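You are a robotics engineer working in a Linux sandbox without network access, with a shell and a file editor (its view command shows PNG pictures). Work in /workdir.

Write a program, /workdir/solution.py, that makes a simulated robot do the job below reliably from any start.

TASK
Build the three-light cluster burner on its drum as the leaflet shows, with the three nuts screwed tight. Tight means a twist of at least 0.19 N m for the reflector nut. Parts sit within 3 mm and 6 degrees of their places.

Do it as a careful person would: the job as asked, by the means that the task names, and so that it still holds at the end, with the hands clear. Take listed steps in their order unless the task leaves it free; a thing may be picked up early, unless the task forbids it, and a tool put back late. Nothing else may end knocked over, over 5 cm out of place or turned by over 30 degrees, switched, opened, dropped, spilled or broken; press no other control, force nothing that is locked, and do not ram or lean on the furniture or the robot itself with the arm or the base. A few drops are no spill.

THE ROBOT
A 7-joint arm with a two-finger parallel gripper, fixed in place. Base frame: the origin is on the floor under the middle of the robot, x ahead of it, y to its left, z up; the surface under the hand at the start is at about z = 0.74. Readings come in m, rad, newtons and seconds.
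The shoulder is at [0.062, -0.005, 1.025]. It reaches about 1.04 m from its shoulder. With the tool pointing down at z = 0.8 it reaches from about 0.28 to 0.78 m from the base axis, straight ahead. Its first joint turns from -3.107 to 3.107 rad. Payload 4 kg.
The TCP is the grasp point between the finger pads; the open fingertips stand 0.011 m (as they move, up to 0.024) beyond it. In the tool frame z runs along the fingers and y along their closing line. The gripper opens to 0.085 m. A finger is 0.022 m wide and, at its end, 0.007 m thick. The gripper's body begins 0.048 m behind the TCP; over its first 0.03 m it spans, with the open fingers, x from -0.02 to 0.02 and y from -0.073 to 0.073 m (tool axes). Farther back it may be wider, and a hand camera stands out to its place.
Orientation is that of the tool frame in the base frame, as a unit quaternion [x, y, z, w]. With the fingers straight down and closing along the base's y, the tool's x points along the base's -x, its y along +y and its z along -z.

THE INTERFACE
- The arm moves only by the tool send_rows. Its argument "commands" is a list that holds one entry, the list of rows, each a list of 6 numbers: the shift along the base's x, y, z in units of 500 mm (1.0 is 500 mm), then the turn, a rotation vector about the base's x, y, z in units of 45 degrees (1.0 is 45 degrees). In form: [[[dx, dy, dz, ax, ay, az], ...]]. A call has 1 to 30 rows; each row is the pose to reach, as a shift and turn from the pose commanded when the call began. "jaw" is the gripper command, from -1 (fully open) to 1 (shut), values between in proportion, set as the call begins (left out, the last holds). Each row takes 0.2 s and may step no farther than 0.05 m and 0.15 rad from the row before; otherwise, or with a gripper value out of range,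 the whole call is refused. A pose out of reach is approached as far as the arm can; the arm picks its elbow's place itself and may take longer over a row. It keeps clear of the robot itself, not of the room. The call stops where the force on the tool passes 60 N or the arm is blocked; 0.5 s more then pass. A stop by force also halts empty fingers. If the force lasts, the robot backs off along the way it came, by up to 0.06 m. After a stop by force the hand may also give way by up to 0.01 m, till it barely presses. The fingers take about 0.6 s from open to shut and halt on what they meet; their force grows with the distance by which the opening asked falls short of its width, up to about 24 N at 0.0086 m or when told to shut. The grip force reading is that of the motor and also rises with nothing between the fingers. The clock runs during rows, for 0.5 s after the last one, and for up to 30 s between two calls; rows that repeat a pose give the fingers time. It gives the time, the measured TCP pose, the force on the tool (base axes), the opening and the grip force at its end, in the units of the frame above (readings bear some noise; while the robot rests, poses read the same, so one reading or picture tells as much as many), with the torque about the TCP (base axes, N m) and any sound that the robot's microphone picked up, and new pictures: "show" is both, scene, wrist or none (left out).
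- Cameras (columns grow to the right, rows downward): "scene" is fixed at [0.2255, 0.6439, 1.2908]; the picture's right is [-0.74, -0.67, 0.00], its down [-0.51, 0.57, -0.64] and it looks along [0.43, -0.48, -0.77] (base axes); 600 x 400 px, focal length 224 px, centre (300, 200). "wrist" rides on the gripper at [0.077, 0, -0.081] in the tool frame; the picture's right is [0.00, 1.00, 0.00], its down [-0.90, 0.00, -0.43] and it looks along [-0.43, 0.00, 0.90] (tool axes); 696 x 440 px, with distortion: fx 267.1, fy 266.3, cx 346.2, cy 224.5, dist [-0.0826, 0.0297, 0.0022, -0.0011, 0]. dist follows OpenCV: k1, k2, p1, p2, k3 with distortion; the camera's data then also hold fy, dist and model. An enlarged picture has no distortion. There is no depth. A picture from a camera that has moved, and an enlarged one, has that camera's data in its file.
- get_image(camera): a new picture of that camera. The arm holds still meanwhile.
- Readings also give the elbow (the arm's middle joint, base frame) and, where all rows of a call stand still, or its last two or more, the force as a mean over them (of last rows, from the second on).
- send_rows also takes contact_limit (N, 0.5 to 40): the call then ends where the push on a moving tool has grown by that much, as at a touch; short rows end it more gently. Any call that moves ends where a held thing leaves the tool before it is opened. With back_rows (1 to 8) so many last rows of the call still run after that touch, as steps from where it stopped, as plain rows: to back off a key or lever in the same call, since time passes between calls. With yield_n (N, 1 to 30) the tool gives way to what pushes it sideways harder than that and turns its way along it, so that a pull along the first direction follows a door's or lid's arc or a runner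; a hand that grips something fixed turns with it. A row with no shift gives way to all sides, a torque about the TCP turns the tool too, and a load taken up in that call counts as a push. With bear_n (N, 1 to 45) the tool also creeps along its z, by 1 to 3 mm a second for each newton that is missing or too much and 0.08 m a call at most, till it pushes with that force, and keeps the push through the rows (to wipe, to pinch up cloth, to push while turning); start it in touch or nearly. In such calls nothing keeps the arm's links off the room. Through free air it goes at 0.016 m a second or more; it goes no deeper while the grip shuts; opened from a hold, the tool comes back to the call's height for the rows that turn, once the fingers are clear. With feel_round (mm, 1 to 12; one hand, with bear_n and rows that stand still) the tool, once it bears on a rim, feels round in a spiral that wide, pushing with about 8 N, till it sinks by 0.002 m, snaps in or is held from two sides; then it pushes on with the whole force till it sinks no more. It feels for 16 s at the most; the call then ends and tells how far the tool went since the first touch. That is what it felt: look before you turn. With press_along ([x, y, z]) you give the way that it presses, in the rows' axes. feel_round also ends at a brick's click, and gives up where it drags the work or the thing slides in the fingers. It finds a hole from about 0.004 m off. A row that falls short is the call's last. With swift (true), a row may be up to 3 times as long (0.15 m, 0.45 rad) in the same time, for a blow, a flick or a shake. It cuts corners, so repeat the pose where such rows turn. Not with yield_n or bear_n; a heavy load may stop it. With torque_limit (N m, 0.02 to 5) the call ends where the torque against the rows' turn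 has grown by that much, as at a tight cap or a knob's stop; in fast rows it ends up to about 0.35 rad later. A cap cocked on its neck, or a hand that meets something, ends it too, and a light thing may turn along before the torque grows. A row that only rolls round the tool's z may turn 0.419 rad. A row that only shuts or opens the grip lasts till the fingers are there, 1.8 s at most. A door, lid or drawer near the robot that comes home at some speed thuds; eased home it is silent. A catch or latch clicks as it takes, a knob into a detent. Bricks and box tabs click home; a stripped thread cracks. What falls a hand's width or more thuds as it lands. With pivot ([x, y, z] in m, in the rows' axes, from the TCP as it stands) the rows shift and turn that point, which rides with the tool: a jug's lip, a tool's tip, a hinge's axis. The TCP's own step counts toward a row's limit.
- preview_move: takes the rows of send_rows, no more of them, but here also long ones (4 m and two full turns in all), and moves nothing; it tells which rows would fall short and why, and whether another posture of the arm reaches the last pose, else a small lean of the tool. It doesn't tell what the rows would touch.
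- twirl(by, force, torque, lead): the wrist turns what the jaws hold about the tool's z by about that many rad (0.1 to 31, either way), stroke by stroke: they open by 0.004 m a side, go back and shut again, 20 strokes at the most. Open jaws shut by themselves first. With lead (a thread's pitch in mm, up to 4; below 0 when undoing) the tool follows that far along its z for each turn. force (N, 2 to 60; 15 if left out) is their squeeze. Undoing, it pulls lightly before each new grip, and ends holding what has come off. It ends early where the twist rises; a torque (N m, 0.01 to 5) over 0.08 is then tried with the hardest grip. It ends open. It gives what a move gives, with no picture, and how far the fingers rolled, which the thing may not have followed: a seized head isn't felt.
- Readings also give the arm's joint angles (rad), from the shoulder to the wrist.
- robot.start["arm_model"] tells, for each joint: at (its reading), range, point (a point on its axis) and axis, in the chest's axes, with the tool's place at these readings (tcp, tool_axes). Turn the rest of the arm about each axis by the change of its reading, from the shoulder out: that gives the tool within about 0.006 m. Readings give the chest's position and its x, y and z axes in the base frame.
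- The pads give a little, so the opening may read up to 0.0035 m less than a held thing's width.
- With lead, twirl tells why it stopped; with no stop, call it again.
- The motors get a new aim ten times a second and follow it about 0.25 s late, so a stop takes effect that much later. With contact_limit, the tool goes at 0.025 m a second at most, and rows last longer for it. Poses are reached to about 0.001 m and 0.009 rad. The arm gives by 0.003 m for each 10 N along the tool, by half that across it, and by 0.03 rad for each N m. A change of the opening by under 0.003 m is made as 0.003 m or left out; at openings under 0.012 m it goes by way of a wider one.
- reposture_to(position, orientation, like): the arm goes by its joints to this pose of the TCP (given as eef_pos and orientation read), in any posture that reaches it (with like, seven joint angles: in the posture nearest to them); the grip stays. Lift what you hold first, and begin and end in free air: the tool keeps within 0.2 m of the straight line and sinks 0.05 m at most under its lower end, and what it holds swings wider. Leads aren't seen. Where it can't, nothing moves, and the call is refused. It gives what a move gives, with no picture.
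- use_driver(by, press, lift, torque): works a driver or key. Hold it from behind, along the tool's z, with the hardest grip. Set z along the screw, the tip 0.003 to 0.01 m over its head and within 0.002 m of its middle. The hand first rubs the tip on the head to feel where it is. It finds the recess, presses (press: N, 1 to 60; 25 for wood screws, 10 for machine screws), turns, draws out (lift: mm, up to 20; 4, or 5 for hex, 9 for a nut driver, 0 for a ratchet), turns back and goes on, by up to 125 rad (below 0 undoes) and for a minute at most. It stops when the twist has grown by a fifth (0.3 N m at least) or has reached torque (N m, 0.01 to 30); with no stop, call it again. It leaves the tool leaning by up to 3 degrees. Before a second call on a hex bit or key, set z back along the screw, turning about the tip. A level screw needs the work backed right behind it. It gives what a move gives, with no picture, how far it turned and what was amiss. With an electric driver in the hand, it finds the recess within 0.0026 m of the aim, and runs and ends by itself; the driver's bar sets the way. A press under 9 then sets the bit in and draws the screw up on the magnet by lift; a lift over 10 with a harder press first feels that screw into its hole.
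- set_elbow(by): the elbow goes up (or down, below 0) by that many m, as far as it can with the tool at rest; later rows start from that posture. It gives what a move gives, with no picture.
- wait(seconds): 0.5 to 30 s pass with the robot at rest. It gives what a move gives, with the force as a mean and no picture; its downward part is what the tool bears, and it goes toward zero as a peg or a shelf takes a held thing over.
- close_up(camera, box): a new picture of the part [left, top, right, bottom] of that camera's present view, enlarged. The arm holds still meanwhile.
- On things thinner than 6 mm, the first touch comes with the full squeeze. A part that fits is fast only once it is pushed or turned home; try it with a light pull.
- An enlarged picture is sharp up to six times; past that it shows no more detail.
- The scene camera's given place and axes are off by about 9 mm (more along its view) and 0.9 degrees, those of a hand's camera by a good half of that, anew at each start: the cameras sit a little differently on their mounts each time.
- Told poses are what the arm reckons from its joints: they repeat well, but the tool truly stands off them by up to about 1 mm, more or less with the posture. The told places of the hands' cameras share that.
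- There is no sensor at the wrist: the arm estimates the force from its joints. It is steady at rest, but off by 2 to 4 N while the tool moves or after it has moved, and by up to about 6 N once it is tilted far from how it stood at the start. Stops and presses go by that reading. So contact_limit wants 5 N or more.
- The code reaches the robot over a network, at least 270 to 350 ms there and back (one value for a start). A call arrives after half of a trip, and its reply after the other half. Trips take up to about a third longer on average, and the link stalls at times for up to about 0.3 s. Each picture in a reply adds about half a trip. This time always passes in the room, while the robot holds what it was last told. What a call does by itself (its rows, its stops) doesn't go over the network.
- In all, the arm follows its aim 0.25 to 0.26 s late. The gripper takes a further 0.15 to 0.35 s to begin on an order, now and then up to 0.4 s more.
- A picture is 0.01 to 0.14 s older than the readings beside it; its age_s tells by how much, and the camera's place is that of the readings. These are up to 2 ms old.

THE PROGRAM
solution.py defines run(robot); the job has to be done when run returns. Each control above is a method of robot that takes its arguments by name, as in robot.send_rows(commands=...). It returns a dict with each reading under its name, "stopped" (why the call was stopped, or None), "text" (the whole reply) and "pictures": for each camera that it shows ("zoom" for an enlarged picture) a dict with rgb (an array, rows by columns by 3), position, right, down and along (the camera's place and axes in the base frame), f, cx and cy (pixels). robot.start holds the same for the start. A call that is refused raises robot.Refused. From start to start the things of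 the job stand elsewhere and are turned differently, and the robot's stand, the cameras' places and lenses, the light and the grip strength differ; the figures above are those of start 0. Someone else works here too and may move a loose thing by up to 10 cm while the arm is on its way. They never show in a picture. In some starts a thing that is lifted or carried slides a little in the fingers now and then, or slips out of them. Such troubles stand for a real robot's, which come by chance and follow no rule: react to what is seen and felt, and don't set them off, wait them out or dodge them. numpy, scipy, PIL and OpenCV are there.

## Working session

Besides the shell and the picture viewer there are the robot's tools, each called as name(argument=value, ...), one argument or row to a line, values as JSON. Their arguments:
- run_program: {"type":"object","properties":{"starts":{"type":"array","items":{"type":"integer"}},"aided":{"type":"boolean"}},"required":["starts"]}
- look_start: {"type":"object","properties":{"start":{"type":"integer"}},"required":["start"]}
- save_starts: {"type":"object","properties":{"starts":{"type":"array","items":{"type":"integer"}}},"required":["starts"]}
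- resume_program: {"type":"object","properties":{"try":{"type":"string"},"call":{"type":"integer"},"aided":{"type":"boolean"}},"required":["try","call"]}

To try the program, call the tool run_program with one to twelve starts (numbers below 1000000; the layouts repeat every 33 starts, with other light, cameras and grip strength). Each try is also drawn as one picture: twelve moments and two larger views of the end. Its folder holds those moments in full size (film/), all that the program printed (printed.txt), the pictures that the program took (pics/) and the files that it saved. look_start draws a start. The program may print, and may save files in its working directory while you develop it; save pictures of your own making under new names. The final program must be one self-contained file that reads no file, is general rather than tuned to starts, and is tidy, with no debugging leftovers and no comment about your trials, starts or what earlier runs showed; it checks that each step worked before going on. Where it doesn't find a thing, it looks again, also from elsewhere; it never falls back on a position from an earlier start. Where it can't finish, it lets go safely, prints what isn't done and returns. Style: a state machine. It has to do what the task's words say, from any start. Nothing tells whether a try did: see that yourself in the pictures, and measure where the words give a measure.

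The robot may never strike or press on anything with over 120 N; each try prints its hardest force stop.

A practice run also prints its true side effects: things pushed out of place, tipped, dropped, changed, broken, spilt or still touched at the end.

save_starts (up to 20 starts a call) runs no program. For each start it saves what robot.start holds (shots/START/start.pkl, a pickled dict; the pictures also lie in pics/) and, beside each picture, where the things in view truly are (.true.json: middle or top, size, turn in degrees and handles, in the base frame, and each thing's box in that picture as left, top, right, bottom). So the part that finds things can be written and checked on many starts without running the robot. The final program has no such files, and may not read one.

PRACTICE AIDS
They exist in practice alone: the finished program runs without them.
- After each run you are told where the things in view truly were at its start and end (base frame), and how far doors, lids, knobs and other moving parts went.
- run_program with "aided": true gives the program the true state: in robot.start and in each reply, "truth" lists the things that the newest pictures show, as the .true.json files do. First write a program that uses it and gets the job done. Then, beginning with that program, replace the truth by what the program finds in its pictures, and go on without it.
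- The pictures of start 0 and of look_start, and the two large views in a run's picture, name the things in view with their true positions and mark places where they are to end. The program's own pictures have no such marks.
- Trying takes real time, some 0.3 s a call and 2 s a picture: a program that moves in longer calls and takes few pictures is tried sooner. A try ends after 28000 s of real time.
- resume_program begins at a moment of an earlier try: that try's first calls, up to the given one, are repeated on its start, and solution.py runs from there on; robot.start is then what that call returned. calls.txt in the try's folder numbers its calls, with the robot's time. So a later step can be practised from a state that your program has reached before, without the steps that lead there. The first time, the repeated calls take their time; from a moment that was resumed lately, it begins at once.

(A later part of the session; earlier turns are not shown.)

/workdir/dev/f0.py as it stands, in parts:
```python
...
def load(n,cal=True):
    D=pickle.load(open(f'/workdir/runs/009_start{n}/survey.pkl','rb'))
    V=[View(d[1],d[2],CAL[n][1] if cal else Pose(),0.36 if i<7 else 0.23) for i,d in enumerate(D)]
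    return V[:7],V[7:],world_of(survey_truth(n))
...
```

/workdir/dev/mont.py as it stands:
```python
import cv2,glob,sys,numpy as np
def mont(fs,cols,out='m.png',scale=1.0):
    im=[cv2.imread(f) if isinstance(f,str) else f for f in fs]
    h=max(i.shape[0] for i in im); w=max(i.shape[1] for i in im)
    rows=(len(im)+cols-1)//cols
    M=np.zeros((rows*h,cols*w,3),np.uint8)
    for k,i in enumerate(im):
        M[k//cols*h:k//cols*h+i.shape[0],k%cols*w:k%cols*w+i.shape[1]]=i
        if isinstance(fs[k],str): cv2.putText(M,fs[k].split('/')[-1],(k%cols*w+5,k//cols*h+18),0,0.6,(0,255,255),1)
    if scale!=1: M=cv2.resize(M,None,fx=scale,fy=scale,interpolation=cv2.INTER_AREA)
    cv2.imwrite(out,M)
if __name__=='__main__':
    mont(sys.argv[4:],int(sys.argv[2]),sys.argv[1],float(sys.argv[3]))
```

```bash
cd /workdir && cat src/h_find.py
```

```text
# ---------------------------------------------------------------- finding things

POSSIBLE, LIKELY, CERTAIN = 0.43, 0.62, 0.74     # scores of a recognised thing
CELL = 0.002
PLAN_CORNER = np.array([0.0, -0.5])
PLAN_CELLS = (520, 820)


def plan_view(views, z):
    """The table from above, as colours at the level z; each cell from the view that has it nearest its middle."""
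    cells = np.stack(np.meshgrid(*map(np.arange, PLAN_CELLS), indexing="ij"), -1) * CELL + PLAN_CORNER
    points = np.dstack([cells, np.full(PLAN_CELLS, z)])
    colours, best = np.zeros(points.shape, np.float32), np.zeros(PLAN_CELLS)
    for view in views:
        pixels = view.project(points)
        inside = np.minimum(pixels, view.size - 1 - pixels).min(-1)
        better = inside > best
        colours[better] = view.sample(cv2.GaussianBlur(view.rgb, (0, 0), 1.2), pixels)[better]
        best[better] = inside[better]
    return colours


def bright_discs(views, z, radius):
    """Places at the level z that look most like a light disc of this radius, the best first."""
    red = plan_view(views, z)[..., 0]
    light = cv2.GaussianBlur(np.log(red + 25), (0, 0), 1.5)
    slopes = np.array(np.gradient(light)) * cv2.erode(np.float32(red > 0), np.ones((9, 9)))
    slopes /= np.hypot(*slopes) + 0.03
    reach = int(radius / CELL) + 6
    offsets = np.mgrid[-reach:reach + 1, -reach:reach + 1] * CELL
    r = np.hypot(*offsets) + 1e-9
    ring = np.exp(-0.5 * ((r - radius) / 0.003) ** 2)
    match = sum(cv2.filter2D(s, -1, -o / r * ring / ring.sum()) for s, o in zip(slopes, offsets))
    peaks = np.argwhere((match == cv2.dilate(match, np.ones((31, 31)))) & (match > 0.2))
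    return [np.r_[cell * CELL + PLAN_CORNER, z] for cell in sorted(peaks, key=lambda c: -match[tuple(c)])[:3]]


def find_boards(views, table):
    colours = plan_view(views, table + BOARD_HEIGHT)
    green = np.uint8(colours[..., 1] > 1.13 * colours[..., 0] + 1)
    green = cv2.morphologyEx(green, cv2.MORPH_OPEN, np.ones((3, 3)))
    boards = []
    for outline in cv2.findContours(green, cv2.RETR_EXTERNAL, cv2.CHAIN_APPROX_NONE)[0]:
        if cv2.contourArea(outline) * CELL ** 2 > 0.015:
            centre, size, angle = cv2.minAreaRect(np.ascontiguousarray(outline[..., ::-1]))
            pose = Pose(np.r_[np.array(centre) * CELL + PLAN_CORNER, table + BOARD_HEIGHT], turn(np.radians(angle) * UP))
            boards.append(Board(pose, np.array(size) * CELL / 2 + BOARD_RIM))
    return boards


def busy_spots(view):
    """Pixels where edges run in all directions, as they do on a small part and not along a rim; the busiest first."""
    power = view.tensor[..., :1] + view.tensor[..., 2:]
    xx, xy, yy = cv2.split(cv2.GaussianBlur(view.tensor / (power + 100), (0, 0), 0.007 * view.scale))
    busy = ((xx + yy) / 2 - np.hypot((xx - yy) / 2, xy)) * view.scale / 1500
    peaks = np.argwhere((busy == cv2.dilate(busy, np.ones((2 * int(0.007 * view.scale) + 1,) * 2))) & (busy > 0.07))
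    return [p[::-1] for p in sorted(peaks, key=lambda p: -busy[tuple(p)])]


def silhouette(view, shape, pose):
    mask = np.zeros(view.rgb.shape[:2], np.uint8)
    ring = heading(np.linspace(0, 2 * np.pi, 24, endpoint=False))
    for body in shape.bodies:
        circles = view.project(pose.apply(body.outline[:, :1, None] * ring + body.outline[:, 1:, None] * UP + body.at))
        for pair in zip(circles, circles[1:]):
            cv2.fillConvexPoly(mask, cv2.convexHull(np.round(np.vstack(pair).clip(-9999, 9999)).astype(np.int32)), 1)
    return mask > 0


def distinctness(view, mask):
    """0 to 1: how much of the masked area has colours that are not found just round it."""
    away = cv2.distanceTransform(np.uint8(~mask), cv2.DIST_L2, 3) / view.scale
    inner, outer = view.tones[mask], view.tones[(away > 0.0025) & (away < 0.008)]
    if min(len(inner), len(outer)) < 50:
        return 0.0
    inner, outer = (a[np.linspace(0, len(a) - 1, 300).astype(int)] for a in (inner, outer))
    nearest = np.sort(np.linalg.norm(inner[:, None] - outer, axis=-1), 1)[:, 3]
    return float(np.mean(np.clip(nearest / 0.06 - 0.5, 0, 1)))


def tipped(yaw, degrees):
    return turn(yaw * UP) @ turn([0, np.radians(degrees), 0])


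class Finder:
    """Recognises the loose things in one view."""

    def __init__(self, view, world, held=()):
        self.view, self.world = view, world
        self.screens = world.burner() + list(held)

    def ways_to_rest(self, kind, point, standing):
        """The (rotation, level) in which a part could be near the point: standing, or else lying or leaning."""
        world, margin = self.world, kind.shape.radius + 0.02
        off = world.off_boards(point)
        levels = [world.table] * int(off > -0.02) + [world.table + BOARD_HEIGHT] * int(off < 0.02)
        if standing:
            return [(np.eye(3), level) for level in levels]
        yaws = np.radians(np.arange(0, 180 if kind.either_way else 360, 15)) if kind.lying else []
        ways = [(tipped(yaw, kind.lying), level) for yaw in yaws for level in levels]
        for board in (b for b in world.boards if -0.02 < b.outside(point) < margin):
            local = board.pose.local(point)[:2]
            out = board.pose.R[:, :2] @ (np.sign(local) * (np.abs(local) > board.half - 0.02))
            ways += [(tipped(np.arctan2(out[1], out[0]) + side, tilt), world.table)
                     for tilt in kind.leaning for side in (-0.6, 0, 0.6)]
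        return ways

    def rested(self, thing, pose):
        """The pose, moved along the camera's ray until the thing touches its level."""
        shape = thing.kind.shape
        r, h = shape.bodies[0].outline.T
        lowest = pose.p[2] + (h * pose.axis[2] - r * np.hypot(*pose.axis[:2])).min()
        ray = pose.apply(UP * shape.height / 2) - self.view.camera.p
        return pose.shifted(ray * (thing.level - lowest) / ray[2])

    def could_rest(self, thing):
        """Whether it is borne by what it is said to rest on, without being sunk into a board."""
        world, top = self.world, self.world.table + BOARD_HEIGHT
        if thing.level > top - 0.005:
            return world.off_boards(thing.middle) < 0.004
        points = thing.pose.apply(part_points(thing.kind.shape))
        sunk = np.minimum(-world.off_boards(points), top - points[:, 2]).max()
        leans = 0.2 < abs(thing.pose.axis[2]) < 0.999
        return world.off_boards(thing.middle) > -0.003 and sunk < 0.004 and not (leans and sunk < -0.008)

    def slid(self, thing, search):
        shifts = grid(search, 0.9 * MM)
        scores = slide(self.view, thing.shape, thing.pose, shifts)
        return replace(thing, pose=thing.pose.shifted(shifts[np.argmax(scores)]), score=scores.max())

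    def guesses(self, pixel, kinds, standing):
        """Roughly fitted things at this pixel, the best first."""
        point, found = self.view.on_level(pixel, self.world.table + 0.02), []
        for kind in kinds:
            height = kind.shape.height
            anchors = [height / 2] if height < 0.05 else [0.014, height - 0.012]
            for (R, level), anchor in itertools.product(self.ways_to_rest(kind, point, standing), anchors):
                thing = Thing(kind, Pose(point - anchor * R[:, 2], R), level)
                thing.pose = self.rested(thing, thing.pose)
                at = thing.pose.apply(anchor * UP)
                thing.pose = thing.pose.shifted(self.view.on_level(pixel, at[2]) - at)
                found.append(self.slid(thing, 0.017))
        return sorted((t for t in found if t.score > 0.25 and self.could_rest(t)), key=lambda t: -t.score)

    def measured(self, thing):
        """The thing fitted to the picture, with its score and the amount of evidence for it."""
        view, shape, pose = self.view, thing.shape, thing.pose
        if shape is REFLECTOR:
            pose = max((pose @ Pose(R=R) for R in THIRD_OF_A_TURN), key=lambda q: support(view, shape, q))
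        frame = turn(np.arctan2(pose.axis[1], pose.axis[0]) * UP)
        for reach in (2 * MM, 1 * MM):
            if thing.upright:
                spread = [reach, reach, 0, 0, 0, 0.05 * (shape is REFLECTOR)]
            else:
                spread = [reach, reach, 0, 0, 0.02 if abs(pose.axis[2]) < 0.15 else 0.15, 0.12]
            pose = self.rested(thing, fit([view], shape, pose, spread, reach, frame, self.screens))
        thing = replace(thing, pose=pose, score=0.0, evidence=0.0)
        if self.in_sight(thing, 0.55) and self.could_rest(thing):
            points, tangents = view.visible_edges(shape, pose, self.screens)
            borne_out = view.support(pose, points, tangents)
            distinct = 0.4 + 0.6 * distinctness(view, silhouette(view, shape, pose))
            thing.score, thing.evidence = borne_out * distinct, (borne_out - 0.35) * distinct * len(points) ** 0.5
        return thing

    def in_sight(self, thing, share, others=()):
        view, shape, pose = self.view, thing.shape, thing.pose
        edges = shape.edges(pose.local(view.camera.p))[:, :3]
        if view.shows(view.project(pose.apply(edges))).mean() < (share if shape is REFLECTOR else 0.98):
            return False
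        whole = view.visible_edges(shape, pose, fingers=False)[0]
        return len(view.visible_edges(shape, pose, self.screens + list(others))[0]) >= share * len(whole)

    def identify(self, pixel, kinds):
        found = [self.measured(t) for t in self.guesses(pixel, kinds, standing=True)[:4]]
        if max((t.score for t in found), default=0) < CERTAIN:
            found += [self.measured(t) for t in self.guesses(pixel, kinds, standing=False)[:6]]
        return found

    def observe(self, wanted=None):
        """Brings the world's loose things up to date: the wanted one and all in plain sight are recognised afresh."""
        view, world = self.view, self.world
        seen = [t for t in world.loose if t is wanted or self.in_sight(t, 0.8, [
            (o.shape, o.pose) for o in world.loose if o is not t and gap_xy(o.middle, t.middle) < 0.1])]
        kinds = [kind for kind in ORDER if world.wanted(kind)] + [t.kind for t in world.loose if t.kind is HOLDERS]
        world.loose = [t for t in world.loose if t not in seen]
        taken = np.zeros(view.rgb.shape[:2], bool)
        for item in self.screens + [(t.shape, t.pose) for t in world.loose]:
            taken |= silhouette(view, *item)
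        found, explained = [], taken.copy()

        def consider(things):
            found.extend(things)
            for t in (t for t in things if t.score > CERTAIN):
                explained[silhouette(view, t.shape, t.pose)] = True

        consider([self.measured(self.slid(t, 0.005)) for t in seen])
        near = int(0.004 * view.scale)
        for u, v in busy_spots(view):
            if view.shows(np.array([u, v]), near) and not explained[v - near:v + near, u - near:u + near].any():
                consider(self.identify(np.array([u, v], float), kinds))
        for thing in sorted((t for t in found if t.score > POSSIBLE), key=lambda t: -t.evidence):
            mask = silhouette(view, thing.shape, thing.pose)
            if taken[mask].mean() < 0.25:
                taken |= mask
                again = any(t.kind is thing.kind and np.linalg.norm(t.middle - thing.middle) < 0.006 for t in seen)
                thing.sure = again or (thing.score > LIKELY and (bool(wanted) or world.off_boards(thing.middle) < 0.05))
                world.loose.append(thing)
```

```bash
cd /workdir && for s in 11 24 30 27; do echo "== $s"; grep -E "twirl|^screw|REFUSED|out of reach" runs/015_start$s/log.txt | cut -c1-420; done
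```

```text
== 11
   call 80 send_rows {} | ['time: 142.9', 'force: [-1.3, 0.8, -1.8]', 'opening: 0.0852', 'grasp_force: 0.1', 'joint angles: [-0.047, 1.262, -2.014, 0.998, -1.6, -1.965, 3.061]', 'out of reach, approached as far as the arm can: row 6 (row 6: joint 7 at its end (1 is at the shoulder); short by 0.004 m and 0.035 rad)', "joints allow a turn about the tool's z of: [6.109, 0.0]"]
   REFUSED reposture_to it found no way there; nothing moved
screw n 186 t411  
   twirl 190 t478 {'by': 31, 'force': 15, 'torque': 0.3, 'lead': 1.5} z 65.7 None ['fingers rolled: 15.359', 'strokes: 6'] [0.7, 1.2, 0.4, 0.6, -0.3, 1.4, -2.7]
   twirl 191 t551 {'by': 31, 'force': 15, 'torque': 0.3, 'lead': 1.5} z 62.0 None ['fingers rolled: 15.708', 'strokes: 6'] [0.7, 1.2, 0.3, 0.6, -0.3, 1.4, -2.7]
   twirl 192 t600 {'by': 31, 'force': 15, 'torque': 0.3, 'lead': 1.5} z 60.3 the twist at the wrist rose to the torque asked for ['fingers rolled: 6.51', 'strokes: 5'] [0.6, 1.2, -0.0, 0.6, 0.0, 1.4, -0.2]
   twirl 195 t612 {'by': 1.5, 'force': 60, 'torque': 0.45} z 62.2 None ['fingers rolled: 1.501', 'strokes: 2'] [0.7, 1.2, 0.2, 0.6, -0.2, 1.4, -1.7]
screw n 213 t648  
   twirl 217 t715 {'by': 31, 'force': 15, 'torque': 0.3, 'lead': 1.5} z 66.2 None ['fingers rolled: 14.835', 'strokes: 6'] [0.7, 1.1, 0.5, 0.9, -0.4, 1.3, -2.8]
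   twirl 218 t787 {'by': 31, 'force': 15, 'torque': 0.3, 'lead': 1.5} z 64.5 None ['fingers rolled: 15.708', 'strokes: 6'] [0.7, 1.1, 0.5, 0.9, -0.4, 1.3, -2.8]
   twirl 219 t848 {'by': 31, 'force': 15, 'torque': 0.3, 'lead': 1.5} z 62.2 the twist at the wrist rose to the torque asked for ['fingers rolled: 6.964', 'strokes: 6'] [0.5, 1.0, -0.1, 0.9, 0.1, 1.2, 0.1]
   twirl 220 t857 {'by': 1.5, 'force': 60, 'torque': 0.45} z 61.8 None ['fingers rolled: 1.501', 'strokes: 2'] [0.6, 1.0, 0.2, 0.9, -0.2, 1.2, -1.3]
screw n 239 t892  
   twirl 243 t960 {'by': 31, 'force': 15, 'torque': 0.3, 'lead': 1.5} z 65.1 None ['fingers rolled: 15.708', 'strokes: 6'] [0.9, 1.0, 0.6, 1.2, -0.5, 1.2, -2.9]
   twirl 244 t1033 {'by': 31, 'force': 15, 'torque': 0.3, 'lead': 1.5} z 62.6 None ['fingers rolled: 15.708', 'strokes: 6'] [0.9, 1.0, 0.6, 1.2, -0.5, 1.1, -2.9]
   twirl 245 t1082 {'by': 31, 'force': 15, 'torque': 0.3, 'lead': 1.5} z 61.4 the twist at the wrist rose to the torque asked for ['fingers rolled: 6.51', 'strokes: 5'] [0.6, 0.9, -0.1, 1.2, 0.1, 1.1, -0.4]
   twirl 246 t1091 {'by': 1.5, 'force': 60, 'torque': 0.45} z 61.4 None ['fingers rolled: 1.501', 'strokes: 2'] [0.8, 0.9, 0.3, 1.2, -0.3, 1.1, -1.7]
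   call 402 send_rows {'jaw': -1.0} | ['time: 1415.9', 'force: [-2.4, -1.2, -2.1]', 'opening: 0.0852', 'grasp_force: 0.0', 'joint angles: [1.628, 1.492, 2.155, 1.689, 1.682, -1.541, -3.054]', 'out of reach, approached as far as the arm can: row 12 (row 12: joint 7 at its end (1 is at the shoulder); short by 0.005 m and 0.052 rad)', "joints allow a turn about the tool's z of: [0.0, -6.283]"]
   call 403 send_rows {} | ['time: 1417.7', 'force: [-2.0, -0.1, -1.6]', 'opening: 0.0852', 'grasp_force: 0.1', 'joint angles: [1.511, 1.449, 2.398, 1.536, 1.655, -1.798, -3.06]', 'out of reach, approached as far as the arm can: row 4 (row 4: joint 7 at its end (1 is at the shoulder); short by 0.017 m and 0.0 rad)', "joints allow a turn about the tool's z of: [0.0, -6.109]"]
== 24
   REFUSED reposture_to it found no way there; nothing moved
screw n 169 t414  
   twirl 173 t482 {'by': 31, 'force': 15, 'torque': 0.3, 'lead': 1.5} z 64.1 None ['fingers rolled: 15.533', 'strokes: 6'] [1.0, 1.0, 0.6, 1.0, -0.5, 1.3, -2.9]
   twirl 174 t554 {'by': 31, 'force': 15, 'torque': 0.3, 'lead': 1.5} z 62.2 None ['fingers rolled: 15.533', 'strokes: 6'] [1.0, 1.0, 0.5, 1.0, -0.5, 1.2, -2.8]
   twirl 175 t603 {'by': 31, 'force': 15, 'torque': 0.3, 'lead': 1.5} z 61.0 the twist at the wrist rose to the torque asked for ['fingers rolled: 6.51', 'strokes: 5'] [0.8, 1.0, -0.1, 1.0, 0.0, 1.2, -0.4]
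   twirl 179 t627 {'by': 1.5, 'force': 60, 'torque': 0.45} z 61.4 None ['fingers rolled: 1.501', 'strokes: 2'] [0.9, 1.0, 0.2, 1.0, -0.2, 1.2, -1.3]
screw n 198 t668  
   twirl 202 t736 {'by': 31, 'force': 15, 'torque': 0.3, 'lead': 1.5} z 65.1 None ['fingers rolled: 15.708', 'strokes: 6'] [1.1, 1.0, 0.5, 0.9, -0.4, 1.3, -2.9]
   twirl 203 t796 {'by': 31, 'force': 15, 'torque': 0.3, 'lead': 1.5} z 63.5 None ['fingers rolled: 12.566', 'strokes: 5'] [1.1, 1.0, 0.5, 0.9, -0.4, 1.3, -2.9]
   twirl 204 t859 {'by': 31, 'force': 15, 'torque': 0.3, 'lead': 1.5} z 62.4 the twist at the wrist rose to the torque asked for ['fingers rolled: 9.425', 'strokes: 6'] [0.9, 1.0, -0.1, 0.9, 0.1, 1.2, -0.2]
   twirl 205 t868 {'by': 1.5, 'force': 60, 'torque': 0.45} z 62.3 None ['fingers rolled: 1.501', 'strokes: 2'] [1.0, 1.0, 0.2, 0.9, -0.2, 1.2, -1.6]
screw n 223 t904  
   twirl 227 t972 {'by': 31, 'force': 15, 'torque': 0.3, 'lead': 1.5} z 67.1 None ['fingers rolled: 15.708', 'strokes: 6'] [1.2, 0.9, 0.6, 1.3, -0.5, 1.1, -2.9]
   twirl 228 t1044 {'by': 31, 'force': 15, 'torque': 0.3, 'lead': 1.5} z 63.0 None ['fingers rolled: 15.708', 'strokes: 6'] [1.2, 0.9, 0.6, 1.3, -0.5, 1.1, -2.9]
   twirl 229 t1094 {'by': 31, 'force': 15, 'torque': 0.3, 'lead': 1.5} z 61.6 the twist at the wrist rose to the torque asked for ['fingers rolled: 6.493', 'strokes: 5'] [0.8, 0.8, -0.1, 1.3, 0.1, 1.0, -0.4]
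   twirl 230 t1107 {'by': 1.5, 'force': 60, 'torque': 0.45} z 61.6 the twist at the wrist rose to the torque asked for ['fingers rolled: 0.017', 'strokes: 2'] [0.8, 0.8, -0.1, 1.3, 0.1, 1.0, -0.4]
== 30
   REFUSED reposture_to it found no way there; nothing moved
screw n 138 t319  
   twirl 141 t385 {'by': 31, 'force': 15, 'torque': 0.3, 'lead': 1.5} z 65.9 None ['fingers rolled: 15.533', 'strokes: 6'] [0.8, 1.0, 0.5, 1.0, -0.5, 1.2, -2.7]
   twirl 142 t458 {'by': 31, 'force': 15, 'torque': 0.3, 'lead': 1.5} z 62.5 None ['fingers rolled: 15.708', 'strokes: 6'] [0.8, 1.0, 0.5, 1.0, -0.5, 1.2, -2.7]
   twirl 143 t507 {'by': 31, 'force': 15, 'torque': 0.3, 'lead': 1.5} z 61.1 the twist at the wrist rose to the torque asked for ['fingers rolled: 6.493', 'strokes: 5'] [0.6, 1.0, -0.1, 0.9, 0.1, 1.2, -0.2]
   twirl 144 t516 {'by': 1.5, 'force': 60, 'torque': 0.45} z 61.0 None ['fingers rolled: 1.501', 'strokes: 2'] [0.7, 1.0, 0.3, 1.0, -0.2, 1.2, -1.6]
screw n 163 t551  
   twirl 167 t619 {'by': 31, 'force': 15, 'torque': 0.3, 'lead': 1.5} z 65.5 None ['fingers rolled: 15.359', 'strokes: 6'] [0.7, 1.0, 0.6, 1.0, -0.5, 1.2, -2.8]
   twirl 168 t692 {'by': 31, 'force': 15, 'torque': 0.3, 'lead': 1.5} z 63.3 None ['fingers rolled: 15.708', 'strokes: 6'] [0.7, 1.0, 0.6, 1.0, -0.5, 1.2, -2.8]
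   twirl 169 t742 {'by': 31, 'force': 15, 'torque': 0.3, 'lead': 1.5} z 62.3 the twist at the wrist rose to the torque asked for ['fingers rolled: 6.51', 'strokes: 5'] [0.5, 1.0, 0.0, 1.0, -0.0, 1.1, -0.5]
   twirl 170 t759 {'by': 1.5, 'force': 60, 'torque': 0.45} z 62.2 None ['fingers rolled: 1.501', 'strokes: 2'] [0.6, 1.0, 0.2, 1.0, -0.2, 1.2, -1.4]
screw n 188 t798  
   twirl 196 t872 {'by': 31, 'force': 15, 'torque': 0.3, 'lead': 1.5} z 65.9 None ['fingers rolled: 12.741', 'strokes: 5'] [1.1, 1.1, 1.2, 1.3, 2.1, -1.4, -2.7]
   twirl 197 t945 {'by': 31, 'force': 15, 'torque': 0.3, 'lead': 1.5} z 64.0 None ['fingers rolled: 15.708', 'strokes: 6'] [1.1, 1.1, 1.2, 1.3, 2.1, -1.3, -2.7]
   twirl 198 t998 {'by': 31, 'force': 15, 'torque': 0.3, 'lead': 1.5} z 63.1 the twist at the wrist rose to the torque asked for ['fingers rolled: 8.762', 'strokes: 5'] [1.0, 1.0, 1.0, 1.3, 2.3, -1.3, -1.7]
   twirl 199 t1015 {'by': 1.5, 'force': 60, 'torque': 0.45} z 63.2 None ['fingers rolled: 1.501', 'strokes: 2'] [1.1, 1.0, 1.1, 1.3, 2.2, -1.3, -2.1]
   REFUSED reposture_to it found no way there; nothing moved
== 27
   REFUSED reposture_to it found no way there; nothing moved
screw n 172 t411  
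   twirl 176 t479 {'by': 31, 'force': 15, 'torque': 0.3, 'lead': 1.5} z 65.2 None ['fingers rolled: 15.359', 'strokes: 6'] [0.7, 1.2, 0.4, 0.6, -0.4, 1.4, -2.7]
   twirl 177 t538 {'by': 31, 'force': 15, 'torque': 0.3, 'lead': 1.5} z 63.8 None ['fingers rolled: 12.566', 'strokes: 5'] [0.7, 1.2, 0.4, 0.6, -0.3, 1.4, -2.7]
   twirl 178 t612 {'by': 31, 'force': 15, 'torque': 0.3, 'lead': 1.5} z 61.7 None ['fingers rolled: 10.612', 'strokes: 7'] [0.6, 1.2, 0.2, 0.6, -0.1, 1.4, -1.3]
   twirl 179 t689 {'by': 31, 'force': 15, 'torque': 0.3, 'lead': 1.5} z 61.2 None ['fingers rolled: 5.917', 'strokes: 10'] [0.6, 1.2, 0.2, 0.6, -0.2, 1.4, -1.3]
   twirl 180 t752 {'by': 31, 'force': 15, 'torque': 0.3, 'lead': 1.5} z 59.4 None ['fingers rolled: 5.76', 'strokes: 7'] [0.8, 1.3, 1.3, 0.6, -1.2, 1.6, -3.1]
   call 181 send_rows {} | ['time: 752.9', 'force: [-1.2, 0.4, -0.2]', 'opening: 0.0383', 'grasp_force: 0.0', 'joint angles: [0.852, 1.424, 1.698, 0.607, -1.576, 1.751, -3.061]', 'out of reach, approached as far as the arm can: row 2 (row 2: joint 7 at its end (1 is at the shoulder); short by 0.004 m and 0.0 rad)', "joints allow a turn about the tool's z of: [0.0, -6.109]"]
   twirl 182 t771 {'by': 31, 'force': 15, 'torque': 0.3, 'lead': 1.5} z 62.2 the grip shut on nothing ['fingers rolled: 0.0', 'strokes: 0'] [0.9, 1.3, 1.4, 0.7, -1.3, 1.6, 0.1]
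   twirl 183 t785 {'by': 1.5, 'force': 60, 'torque': 0.45} z 58.5 the grip shut on nothing ['fingers rolled: 0.017', 'strokes: 1'] [0.9, 1.3, 1.4, 0.7, -1.3, 1.6, -0.1]
screw n 267 t996  
   twirl 271 t1063 {'by': 31, 'force': 15, 'torque': 0.3, 'lead': 1.5} z 71.9 None ['fingers rolled: 15.184', 'strokes: 6'] [0.6, 1.3, 0.2, 0.2, -0.2, 1.6, -2.8]
   twirl 272 t1135 {'by': 31, 'force': 15, 'torque': 0.3, 'lead': 1.5} z 71.2 None ['fingers rolled: 15.533', 'strokes: 6'] [0.6, 1.3, 0.2, 0.2, -0.2, 1.6, -2.6]
   twirl 273 t1207 {'by': 31, 'force': 15, 'torque': 0.3, 'lead': 1.5} z 71.0 None ['fingers rolled: 15.882', 'strokes: 6'] [0.6, 1.3, 0.2, 0.3, -0.2, 1.6, -2.8]
   twirl 274 t1281 {'by': 31, 'force': 15, 'torque': 0.3, 'lead': 1.5} z 69.4 None ['fingers rolled: 15.708', 'strokes: 6'] [0.6, 1.3, 0.2, 0.2, -0.2, 1.6, -2.8]
   twirl 275 t1354 {'by': 31, 'force': 15, 'torque': 0.3, 'lead': 1.5} z 69.1 None ['fingers rolled: 15.708', 'strokes: 6'] [0.6, 1.3, 0.2, 0.2, -0.2, 1.6, -2.8]
   twirl 276 t1426 {'by': 31, 'force': 15, 'torque': 0.3, 'lead': 1.5} z 69.0 None ['fingers rolled: 15.533', 'strokes: 6'] [0.6, 1.3, 0.2, 0.3, -0.2, 1.6, -2.6]
   twirl 277 t1450 {'by': 1.5, 'force': 60, 'torque': 0.45} z 69.7 None ['fingers rolled: 1.501', 'strokes: 2'] [0.6, 1.3, 0.1, 0.3, -0.1, 1.6, -2.0]
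screw n 281 t1457  
   twirl 290 t1536 {'by': 31, 'force': 15, 'torque': 0.3, 'lead': 1.5} z 72.9 None ['fingers rolled: 15.184', 'strokes: 6'] [0.6, 1.3, 0.2, 0.2, -0.1, 1.6, -2.6]
   twirl 291 t1608 {'by': 31, 'force': 15, 'torque': 0.3, 'lead': 1.5} z 72.7 None ['fingers rolled: 15.708', 'strokes: 6'] [0.6, 1.3, 0.2, 0.1, -0.1, 1.7, -2.6]
   twirl 292 t1681 {'by': 31, 'force': 15, 'torque': 0.3, 'lead': 1.5} z 71.1 None ['fingers rolled: 15.708', 'strokes: 6'] [0.6, 1.4, 0.1, 0.1, -0.1, 1.7, -2.6]
   twirl 293 t1751 {'by': 31, 'force': 15, 'torque': 0.3, 'lead': 1.5} z 68.1 None ['fingers rolled: 10.821', 'strokes: 5'] [0.6, 1.3, 0.4, 0.2, -0.4, 1.7, -2.7]
   twirl 294 t1824 {'by': 31, 'force': 15, 'torque': 0.3, 'lead': 1.5} z 69.5 None ['fingers rolled: 15.708', 'strokes: 6'] [0.6, 1.4, 0.2, 0.1, -0.2, 1.7, -2.7]
   twirl 295 t1884 {'by': 31, 'force': 15, 'torque': 0.3, 'lead': 1.5} z 70.0 None ['fingers rolled: 12.566', 'strokes: 5'] [0.6, 1.4, 0.1, 0.1, -0.1, 1.7, -2.7]
   twirl 296 t1916 {'by': 1.5, 'force': 60, 'torque': 0.45} z 71.0 None ['fingers rolled: 1.501', 'strokes: 3'] [0.6, 1.4, 0.2, 0.1, -0.2, 1.7, -2.1]
```

```bash
cd /workdir && ls runs/ && ls runs/015_start11 && cat runs/015_start11/printed.txt | tail -20; sed -n 186,197p runs/015_start11/calls.txt | cut -c1-600
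```

```text
002_start1
004_start0
005_start0
006_start0
007_start0
008_start0
009_start0
009_start1
009_start11
009_start13
009_start22
009_start24
009_start26
009_start27
009_start28
009_start30
009_start31
009_start9
010_start9
011_start9
012_start9
013_start9
014_start2
014_start3
015_start11
015_start24
015_start27
015_start30
calls.txt
film
film.png
log.txt
pics
printed.txt
solution.py
views.pkl
mantle: a mantle was put down for now
The burner is built.
186 412.3 s send_rows
187 413.8 s send_rows
188 415.3 s send_rows
189 478.2 s twirl
190 550.7 s twirl
191 600.3 s twirl
192 601.9 s send_rows
193 603.3 s send_rows
194 612.2 s twirl
195 614.0 s send_rows
196 614.4 s close_up
197 621.2 s send_rows
```

```bash
cd /workdir && python - <<'E'
import pickle,numpy as np
D=pickle.load(open('runs/015_start27/views.pkl','rb'))
for d in D:
    if 150<d['n']<300:
        t=d['truth']
        print(d['n'],d['tag'], [(x['name'][:14],np.round(np.array(x.get('middle',x.get('top')))*1e3,1).tolist(), x.get('turn')) for x in (t if isinstance(t,list) else t.get('things',[])) if ('drum' in x['name'] or 'nut' in x['name'])][:5] if t else None)
print(D[20]['truth'])
E
```

```text
Traceback (most recent call last):
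  File "<stdin>", line 6, in <module>
TypeError: unsupported operand type(s) for *: 'NoneType' and 'float'
```

```bash
cd /workdir && python - <<'E'
import pickle,numpy as np
D=pickle.load(open('runs/015_start27/views.pkl','rb'))
d=[d for d in D if d['n']>160][0]
for x in d['truth']: print(x)
E
sed -n '/^screw n 172/,/^screw n 267/p' runs/015_start27/log.txt | cut -c1-260 | head -60
```

```text
{'name': 'cluster drum', 'centre': [0.611, 0.367, 0.78], 'size': [0.148, 0.155, 0.081], 'yaw': -80.0, 'tilt': 0, 'foot_top_z': [0.74, 0.821]}
{'name': 'spacer sleeve', 'centre': [0.593, 0.324, 0.784], 'size': [0.02, 0.02, 0.02], 'yaw': -61.0, 'tilt': 0, 'foot_top_z': [0.774, 0.794]}
{'name': 'clay nozzle', 'centre': [0.533, 0.223, 0.766], 'size': [0.018, 0.018, 0.032], 'yaw': -31.0, 'tilt': 0, 'foot_top_z': [0.75, 0.782]}
{'name': 'round mantle', 'centre': [0.658, 0.201, 0.77], 'size': [0.028, 0.028, 0.04], 'yaw': -90.0, 'tilt': 0, 'foot_top_z': [0.75, 0.79]}
{'name': 'spacer sleeve', 'centre': [0.578, 0.402, 0.784], 'size': [0.02, 0.02, 0.02], 'yaw': 105.0, 'tilt': 0, 'foot_top_z': [0.774, 0.794]}
{'name': 'clay nozzle', 'centre': [0.479, 0.093, 0.766], 'size': [0.018, 0.018, 0.032], 'yaw': -70.0, 'tilt': 0, 'foot_top_z': [0.75, 0.782]}
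{'name': 'round mantle', 'centre': [0.658, 0.121, 0.77], 'size': [0.028, 0.028, 0.04], 'yaw': -90.0, 'tilt': 0, 'foot_top_z': [0.75, 0.79]}
{'name': 'spacer sleeve', 'centre': [0.654, 0.375, 0.784], 'size': [0.02, 0.02, 0.02], 'yaw': -32.0, 'tilt': 0, 'foot_top_z': [0.774, 0.794]}
{'name': 'clay nozzle', 'centre': [0.525, -0.006, 0.766], 'size': [0.018, 0.018, 0.032], 'yaw': -77.0, 'tilt': 0, 'foot_top_z': [0.75, 0.782]}
{'name': 'round mantle', 'centre': [0.666, -0.127, 0.753], 'size': [0.028, 0.028, 0.04], 'yaw': -153.0, 'tilt': 96, 'foot_top_z': [0.734, 0.772]}
{'name': 'enamel reflector', 'centre': [0.609, 0.368, 0.806], 'size': [0.14, 0.14, 0.024], 'yaw': 160.0, 'tilt': 0, 'foot_top_z': [0.794, 0.818]}
{'name': 'pilot tube', 'centre': [0.554, 0.071, 0.758], 'size': [0.018, 0.018, 0.094], 'yaw': -113.0, 'tilt': 88, 'foot_top_z': [0.743, 0.773]}
{'name': 'reflector nut', 'centre': [0.457, 0.008, 0.756], 'size': [0.026, 0.026, 0.012], 'yaw': 144.0, 'tilt': 0, 'foot_top_z': [0.75, 0.762]}
{'name': 'reflector nut', 'centre': [0.632, 0.364, 0.849], 'size': [0.026, 0.026, 0.012], 'yaw': 97.0, 'tilt': 0, 'foot_top_z': [0.843, 0.855]}
{'name': 'reflector nut', 'centre': [0.543, 0.17, 0.756], 'size': [0.026, 0.026, 0.012], 'yaw': -113.0, 'tilt': 0, 'foot_top_z': [0.75, 0.762]}
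{'name': 'cluster burner parts board', 'centre': [0.578, 0.122, 0.745], 'size': [0.27, 0.28, 0.01], 'yaw': -90.0, 'tilt': 0, 'foot_top_z': [0.74, 0.75]}
screw n 172 t411  
   twirl 176 t479 {'by': 31, 'force': 15, 'torque': 0.3, 'lead': 1.5} z 65.2 None ['fingers rolled: 15.359', 'strokes: 6'] [0.7, 1.2, 0.4, 0.6, -0.4, 1.4, -2.7]
   twirl 177 t538 {'by': 31, 'force': 15, 'torque': 0.3, 'lead': 1.5} z 63.8 None ['fingers rolled: 12.566', 'strokes: 5'] [0.7, 1.2, 0.4, 0.6, -0.3, 1.4, -2.7]
   twirl 178 t612 {'by': 31, 'force': 15, 'torque': 0.3, 'lead': 1.5} z 61.7 None ['fingers rolled: 10.612', 'strokes: 7'] [0.6, 1.2, 0.2, 0.6, -0.1, 1.4, -1.3]
   twirl 179 t689 {'by': 31, 'force': 15, 'torque': 0.3, 'lead': 1.5} z 61.2 None ['fingers rolled: 5.917', 'strokes: 10'] [0.6, 1.2, 0.2, 0.6, -0.2, 1.4, -1.3]
   twirl 180 t752 {'by': 31, 'force': 15, 'torque': 0.3, 'lead': 1.5} z 59.4 None ['fingers rolled: 5.76', 'strokes: 7'] [0.8, 1.3, 1.3, 0.6, -1.2, 1.6, -3.1]
   call 181 send_rows {} | ['time: 752.9', 'force: [-1.2, 0.4, -0.2]', 'opening: 0.0383', 'grasp_force: 0.0', 'joint angles: [0.852, 1.424, 1.698, 0.607, -1.576, 1.751, -3.061]', 'out of reach, approached as far as the arm can: row 2 (row 2: joint 7 at its end
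   twirl 182 t771 {'by': 31, 'force': 15, 'torque': 0.3, 'lead': 1.5} z 62.2 the grip shut on nothing ['fingers rolled: 0.0', 'strokes: 0'] [0.9, 1.3, 1.4, 0.7, -1.3, 1.6, 0.1]
   twirl 183 t785 {'by': 1.5, 'force': 60, 'torque': 0.45} z 58.5 the grip shut on nothing ['fingers rolled: 0.017', 'strokes: 1'] [0.9, 1.3, 1.4, 0.7, -1.3, 1.6, -0.1]
check n 183 t785  
   height_on_seat (1.0, 0.09)
   height_on_seat (23.8, 0.06)
search n 187 t791  
take_stock n 190 t796  mount [-2.3, 1.3, 6.7] drum [608.2, 367.0, 740.2] boards [([602.5, 645.7], [134.2, 139.6]), ([577.0, 122.0], [134.0, 139.0])]
   observe 4s gone 2 [('mantle', [657, 122, 770], '', 0.81, ''), ('mantle', [658, 202, 770], '', 0.8, '')] None
survey n 190 t796  
take_stock n 216 t841  mount [-2.3, 1.3, 6.7] drum [608.2, 367.0, 740.2] boards [([602.5, 645.7], [134.2, 139.6]), ([577.0, 122.0], [134.0, 139.0])]
   observe 4s gone 3 [('pilot ', [554, 71, 758], 'tilt88', 0.72, ''), ('nozzle', [526, -6, 766], '', 0.58, ''), ('mantle', [667, -127, 754], 'tilt94', 0.59, '')] None
   observe 5s gone 3 [('nut', [457, 8, 756], '', 0.82, ''), ('pilot ', [553, 71, 759], 'tilt86', 0.67, ''), ('nozzle', [525, -6, 766], '', 0.61, '')] None
   observe 6s gone 3 [('nut', [457, 9, 756], '', 0.86, ''), ('nozzle', [479, 94, 766], '', 0.8, ''), ('nozzle', [525, -6, 766], '', 0.64, '')] None
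   observe 5s gone 0 [('nut', [302, 201, 753], 'tilt90', 0.49, '?')] None
   observe 6s gone 0 [] None
   observe 2s gone 2 [('nozzle', [533, 223, 766], '', 0.81, ''), ('nut', [542, 170, 756], '', 0.82, '')] None
   observe 3s gone 7 [('nut', [543, 170, 756], '', 0.9, ''), ('nozzle', [478, 94, 766], '', 0.84, ''), ('nozzle', [533, 223, 766], '', 0.79, ''), ('nozzle', [525, -6, 766], '', 0.66, ''), ('mantle', [657, 122, 770], '', 0.82, ''), ('mantle', [658, 201, 770], '
   observe 2s gone 2 [('mantle', [658, 121, 770], '', 0.69, ''), ('mantle', [666, -127, 754], 'tilt93', 0.52, '')] None
   observe 2s gone 2 [('mantle', [658, 202, 770], '', 0.85, ''), ('mantle', [658, 122, 770], '', 0.81, '')] None
   observe 1s gone 0 [] None
   observe 5s gone 0 [('nut', [386, 759, 754], 'tilt85', 0.47, '?'), ('nut', [317, 648, 753], 'tilt90', 0.44, '?')] None
   observe 2s gone 1 [] None
   observe 2s gone 1 [('holder', [651, 737, 762], '', 0.63, '')] None
   observe 1s gone 1 [] None
   observe 1s gone 1 [] None
survey n 220 t880  
take_stock n 246 t920  mount [-2.3, 1.3, 6.7] drum [608.2, 367.0, 740.2] boards [([602.5, 645.7], [134.2, 139.6]), ([577.0, 122.0], [134.0, 139.0])]
   observe 1s gone 1 [('mantle', [666, -127, 754], 'tilt91', 0.6, '')] None
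   observe 3s gone 0 [] None
   observe 4s gone 6 [('nut', [543, 170, 756], '', 0.88, ''), ('nozzle', [479, 93, 766], '', 0.8, ''), ('nozzle', [533, 223, 766], '', 0.8, ''), ('nut', [457, 8, 756], '', 0.77, ''), ('nozzle', [525, -6, 766], '', 0.61, ''), ('pilot ', [554, 71, 759], 'tilt87'
   observe 2s gone 3 [('nut', [543, 170, 756], '', 0.9, ''), ('nozzle', [533, 224, 766], '', 0.83, ''), ('nozzle', [478, 93, 766], '', 0.8, '')] None
   observe 1s gone 0 [] None
   observe 1s gone 4 [('nut', [542, 170, 756], '', 0.91, ''), ('nozzle', [533, 223, 766], '', 0.81, ''), ('mantle', [657, 122, 770], '', 0.81, ''), ('mantle', [657, 202, 770], '', 0.83, '')] None
   observe 2s gone 6 [('nut', [543, 170, 756], '', 0.9, ''), ('nozzle', [533, 223, 766], '', 0.8, ''), ('mantle', [658, 201, 770], '', 0.87, ''), ('mantle', [658, 122, 770], '', 0.84, ''), ('pilot ', [553, 72, 759], 'tilt86', 0.75, ''), ('mantle', [666, -126, 
   observe 1s gone 0 [] None
   observe 3s gone 0 [] None
   observe 4s gone 0 [] None
   observe 1s gone 0 [] None
   observe 1s gone 1 [('holder', [651, 737, 762], '', 0.61, '')] None
   observe 5s gone 0 [] None
choose n 246 t920 [0.8, 1.0, 1.6, 0.7, -1.3, 1.7, 0.4] 
approach n 248 t959  
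   observe 0s gone 1 [('nut', [457, 8, 756], '', 0.85, '')] [-0.1, -0.2, 0.0]
pick n 250 t962 [0.1, 0.2, 0.1, 2.3, -0.1, 0.4, 0.1] nut at [457.1, 8.2, 756.2] lean 0 tilt 0 open 40 cost 0.1
   lower {'step': 0.004} short 0.0 xy [-0.4, -0.3] F [0.3, -0.6, 0.1]
carry n 255 t972  
   locate_held ([-0.6, -0.2, 1.0], [-0.5, -0.3, 0.0], np.float64(0.69), 'open', 25.7)
   locate_burner ([0.3, 0.2, 0.0], 0.5, 0.07)
find_burner n 257 t976  
   locate_burner ([0.4, -1.0, 0.0], -0.0, 0.25)
   locate_burner ([0.4, -1.0, 0.0], -0.0, 0.25)
   locate_burner ([0.4, -1.0, 0.0], 0.0, 0.25)
   locate_burner ([0.4, -1.0, 0.0], -0.0, 0.25)
```

```bash
cd /workdir && python - <<'E'
import pickle,numpy as np
for s in (27,11,24,30):
    D=pickle.load(open(f'runs/015_start{s}/views.pkl','rb'))
    last=None
    print('==',s)
    for d in D:
        dr=[x for x in d['truth'] if x['name']=='cluster drum']
        if dr:
            k=(dr[0]['centre'],dr[0]['yaw'],dr[0]['tilt'])
            nuts=[(x['centre'],x['yaw'],x['tilt']) for x in d['truth'] if x['name']=='reflector nut' and x['centre'][2]>0.79]
            if k!=last or (d['tag']=='check' and nuts and d['n']<300): print(d['n'],d['tag'],k,nuts)
            last=k
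E
```

```text
== 27
5 survey ([0.611, 0.367, 0.78], -80.0, 0) []
185 check ([0.63, 0.37, 0.78], -80.0, 0) [([0.673, 0.377, 0.804], 93.0, 0)]
187 check ([0.63, 0.37, 0.78], -80.0, 0) [([0.673, 0.377, 0.804], 93.0, 0)]
279 check ([0.63, 0.37, 0.78], -80.0, 0) [([0.672, 0.376, 0.816], 110.0, 0), ([0.673, 0.377, 0.804], 94.0, 0)]
281 check ([0.63, 0.37, 0.78], -80.0, 0) [([0.672, 0.376, 0.816], 110.0, 0), ([0.673, 0.377, 0.804], 94.0, 0)]
298 check ([0.637, 0.37, 0.78], -81.0, 0) [([0.678, 0.376, 0.816], 158.0, 0), ([0.679, 0.376, 0.804], 96.0, 0)]
== 11
4 survey ([0.598, 0.377, 0.78], -21.0, 0) []
197 check ([0.598, 0.377, 0.78], -21.0, 0) [([0.613, 0.417, 0.804], -78.0, 0)]
222 check ([0.598, 0.377, 0.78], -21.0, 0) [([0.613, 0.417, 0.804], -78.0, 0), ([0.626, 0.338, 0.804], 149.0, 0)]
248 check ([0.598, 0.377, 0.78], -21.0, 0) [([0.613, 0.417, 0.804], -78.0, 0), ([0.626, 0.338, 0.804], 149.0, 0), ([0.551, 0.367, 0.804], 35.0, 0)]
268 check ([0.598, 0.377, 0.78], -21.0, 0) [([0.613, 0.417, 0.804], -78.0, 0), ([0.626, 0.338, 0.804], 149.0, 0), ([0.551, 0.367, 0.804], 35.0, 0)]
287 check ([0.598, 0.377, 0.78], -21.0, 0) [([0.613, 0.417, 0.804], -78.0, 0), ([0.626, 0.338, 0.804], 149.0, 0), ([0.551, 0.367, 0.804], 35.0, 0)]
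== 24
5 survey ([0.473, 0.469, 0.78], -103.0, 0) []
181 check ([0.474, 0.469, 0.78], -103.0, 0) [([0.515, 0.459, 0.804], 8.0, 0)]
207 check ([0.473, 0.469, 0.78], -103.0, 0) [([0.457, 0.514, 0.804], 151.0, 0), ([0.515, 0.459, 0.804], 8.0, 0)]
232 check ([0.473, 0.469, 0.78], -103.0, 0) [([0.457, 0.514, 0.804], 151.0, 0), ([0.438, 0.436, 0.804], -163.0, 0), ([0.515, 0.459, 0.804], 8.0, 0)]
252 check ([0.473, 0.469, 0.78], -103.0, 0) [([0.457, 0.514, 0.804], 151.0, 0), ([0.438, 0.436, 0.804], -163.0, 0), ([0.515, 0.459, 0.804], 8.0, 0)]
272 check ([0.473, 0.469, 0.78], -103.0, 0) [([0.457, 0.514, 0.804], 151.0, 0), ([0.438, 0.436, 0.804], -163.0, 0), ([0.515, 0.459, 0.804], 8.0, 0)]
291 check ([0.473, 0.469, 0.78], -103.0, 0) [([0.457, 0.514, 0.804], 151.0, 0), ([0.438, 0.436, 0.804], -163.0, 0), ([0.515, 0.459, 0.804], 8.0, 0)]
== 30
5 survey ([0.59, 0.324, 0.78], -124.0, 0) []
146 check ([0.59, 0.324, 0.78], -125.0, 0) [([0.591, 0.372, 0.804], 162.0, 0)]
172 check ([0.59, 0.324, 0.78], -125.0, 0) [([0.591, 0.372, 0.804], 162.0, 0), ([0.625, 0.3, 0.804], 13.0, 0)]
201 check ([0.59, 0.324, 0.78], -125.0, 0) [([0.546, 0.307, 0.804], -171.0, 0), ([0.591, 0.372, 0.804], 162.0, 0), ([0.625, 0.3, 0.804], 13.0, 0)]
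222 check ([0.59, 0.324, 0.78], -125.0, 0) [([0.546, 0.307, 0.804], -171.0, 0), ([0.591, 0.372, 0.804], 162.0, 0), ([0.625, 0.3, 0.804], 13.0, 0)]
244 check ([0.59, 0.324, 0.78], -125.0, 0) [([0.546, 0.307, 0.804], -171.0, 0), ([0.591, 0.372, 0.804], 162.0, 0), ([0.625, 0.3, 0.804], 13.0, 0)]
263 check ([0.59, 0.324, 0.78], -125.0, 0) [([0.546, 0.307, 0.804], -171.0, 0), ([0.591, 0.372, 0.804], 162.0, 0), ([0.625, 0.3, 0.804], 13.0, 0)]
280 check ([0.59, 0.324, 0.78], -125.0, 0) [([0.546, 0.307, 0.804], -171.0, 0), ([0.591, 0.372, 0.804], 162.0, 0), ([0.625, 0.3, 0.804], 13.0, 0)]
299 check ([0.59, 0.324, 0.78], -125.0, 0) [([0.546, 0.307, 0.804], -171.0, 0), ([0.591, 0.372, 0.804], 162.0, 0), ([0.625, 0.3, 0.804], 13.0, 0)]
```

```bash
cd /workdir && ls runs/015_start27/pics | head -80 | tr '\n' ' '; cat dev/viz.py; ls dev
```

```text
000_scene.json 000_scene.png 000_wrist.json 000_wrist.png 006_zoom.json 006_zoom.png 009_zoom.json 009_zoom.png 011_zoom.json 011_zoom.png 014_zoom.json 014_zoom.png 016_zoom.json 016_zoom.png 019_zoom.json 019_zoom.png 021_zoom.json 021_zoom.png 024_zoom.json 024_zoom.png 026_zoom.json 026_zoom.png 029_zoom.json 029_zoom.png 031_zoom.json 031_zoom.png 034_zoom.json 034_zoom.png 036_zoom.json 036_zoom.png 039_zoom.json 039_zoom.png 041_zoom.json 041_zoom.png 044_zoom.json 044_zoom.png 046_zoom.json 046_zoom.png 049_zoom.json 049_zoom.png 051_zoom.json 051_zoom.png 058_zoom.json 058_zoom.png 070_zoom.json 070_zoom.png 076_zoom.json 076_zoom.png 087_zoom.json 087_zoom.png 097_zoom.json 097_zoom.png 099_zoom.json 099_zoom.png 103_zoom.json 103_zoom.png 105_zoom.json 105_zoom.png 115_zoom.json 115_zoom.png 125_zoom.json 125_zoom.png 127_zoom.json 127_zoom.png 136_zoom.json 136_zoom.png 147_zoom.json 147_zoom.png 156_zoom.json 156_zoom.png 165_zoom.json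 165_zoom.png 167_zoom.json 167_zoom.png 177_zoom.json 177_zoom.png 186_zoom.json 186_zoom.png 188_zoom.json 188_zoom.png import sys; sys.path.insert(0,'/workdir/dev')
from core import *
from mont import mont
import pickle,json,glob
def overlay(view,items,k=1,others=(),text=None):
    im=cv2.resize(view.rgb[:,:,::-1].copy(),None,fx=k,fy=k,interpolation=cv2.INTER_CUBIC)
    for shape,pose in items:
        P,T=view.visible_edges(shape,pose,others)
        for u in view.project(pose.apply(P)):
            cv2.circle(im,tuple(int(round(x*16)) for x in (u+0.5)*k-0.5),14,(255,0,255),-1,cv2.LINE_AA,4)
    if text: cv2.putText(im,text,(5,im.shape[0]-8),0,0.55,(0,255,255),1)
    return im
def crop(view,im,P,half,k=1,size=380):
    u=(view.project(P)+0.5)*k; h=half*view.f/np.linalg.norm(P-view.camera.p)*k
    M=np.array([[size/2/h,0,size/2-u[0]*size/2/h],[0,size/2/h,size/2-u[1]*size/2/h]])
    return cv2.warpAffine(im,M,(size,size),flags=cv2.INTER_AREA)
build.sh
c1.py
c2.py
c3.py
c4.py
cal0.npy
cal1.npy
core.py
cov.py
f0.py
f1.py
f2.py
f3.py
f4.py
f5.py
f6.py
f7.py
f8.py
geo.py
geo2.py
geo3.py
geo4.py
geo5.py
geo6.py
grip.py
h1.py
hooks.py
lib0.py
m1.py
m2.py
m3.py
mk.sh
mont.py
p1.py
p2.py
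probe1.py
probe2.py
reach.py
s1.py
s2.py
t1.py
t2.py
t3.py
truth.py
v1.py
viz.py
```

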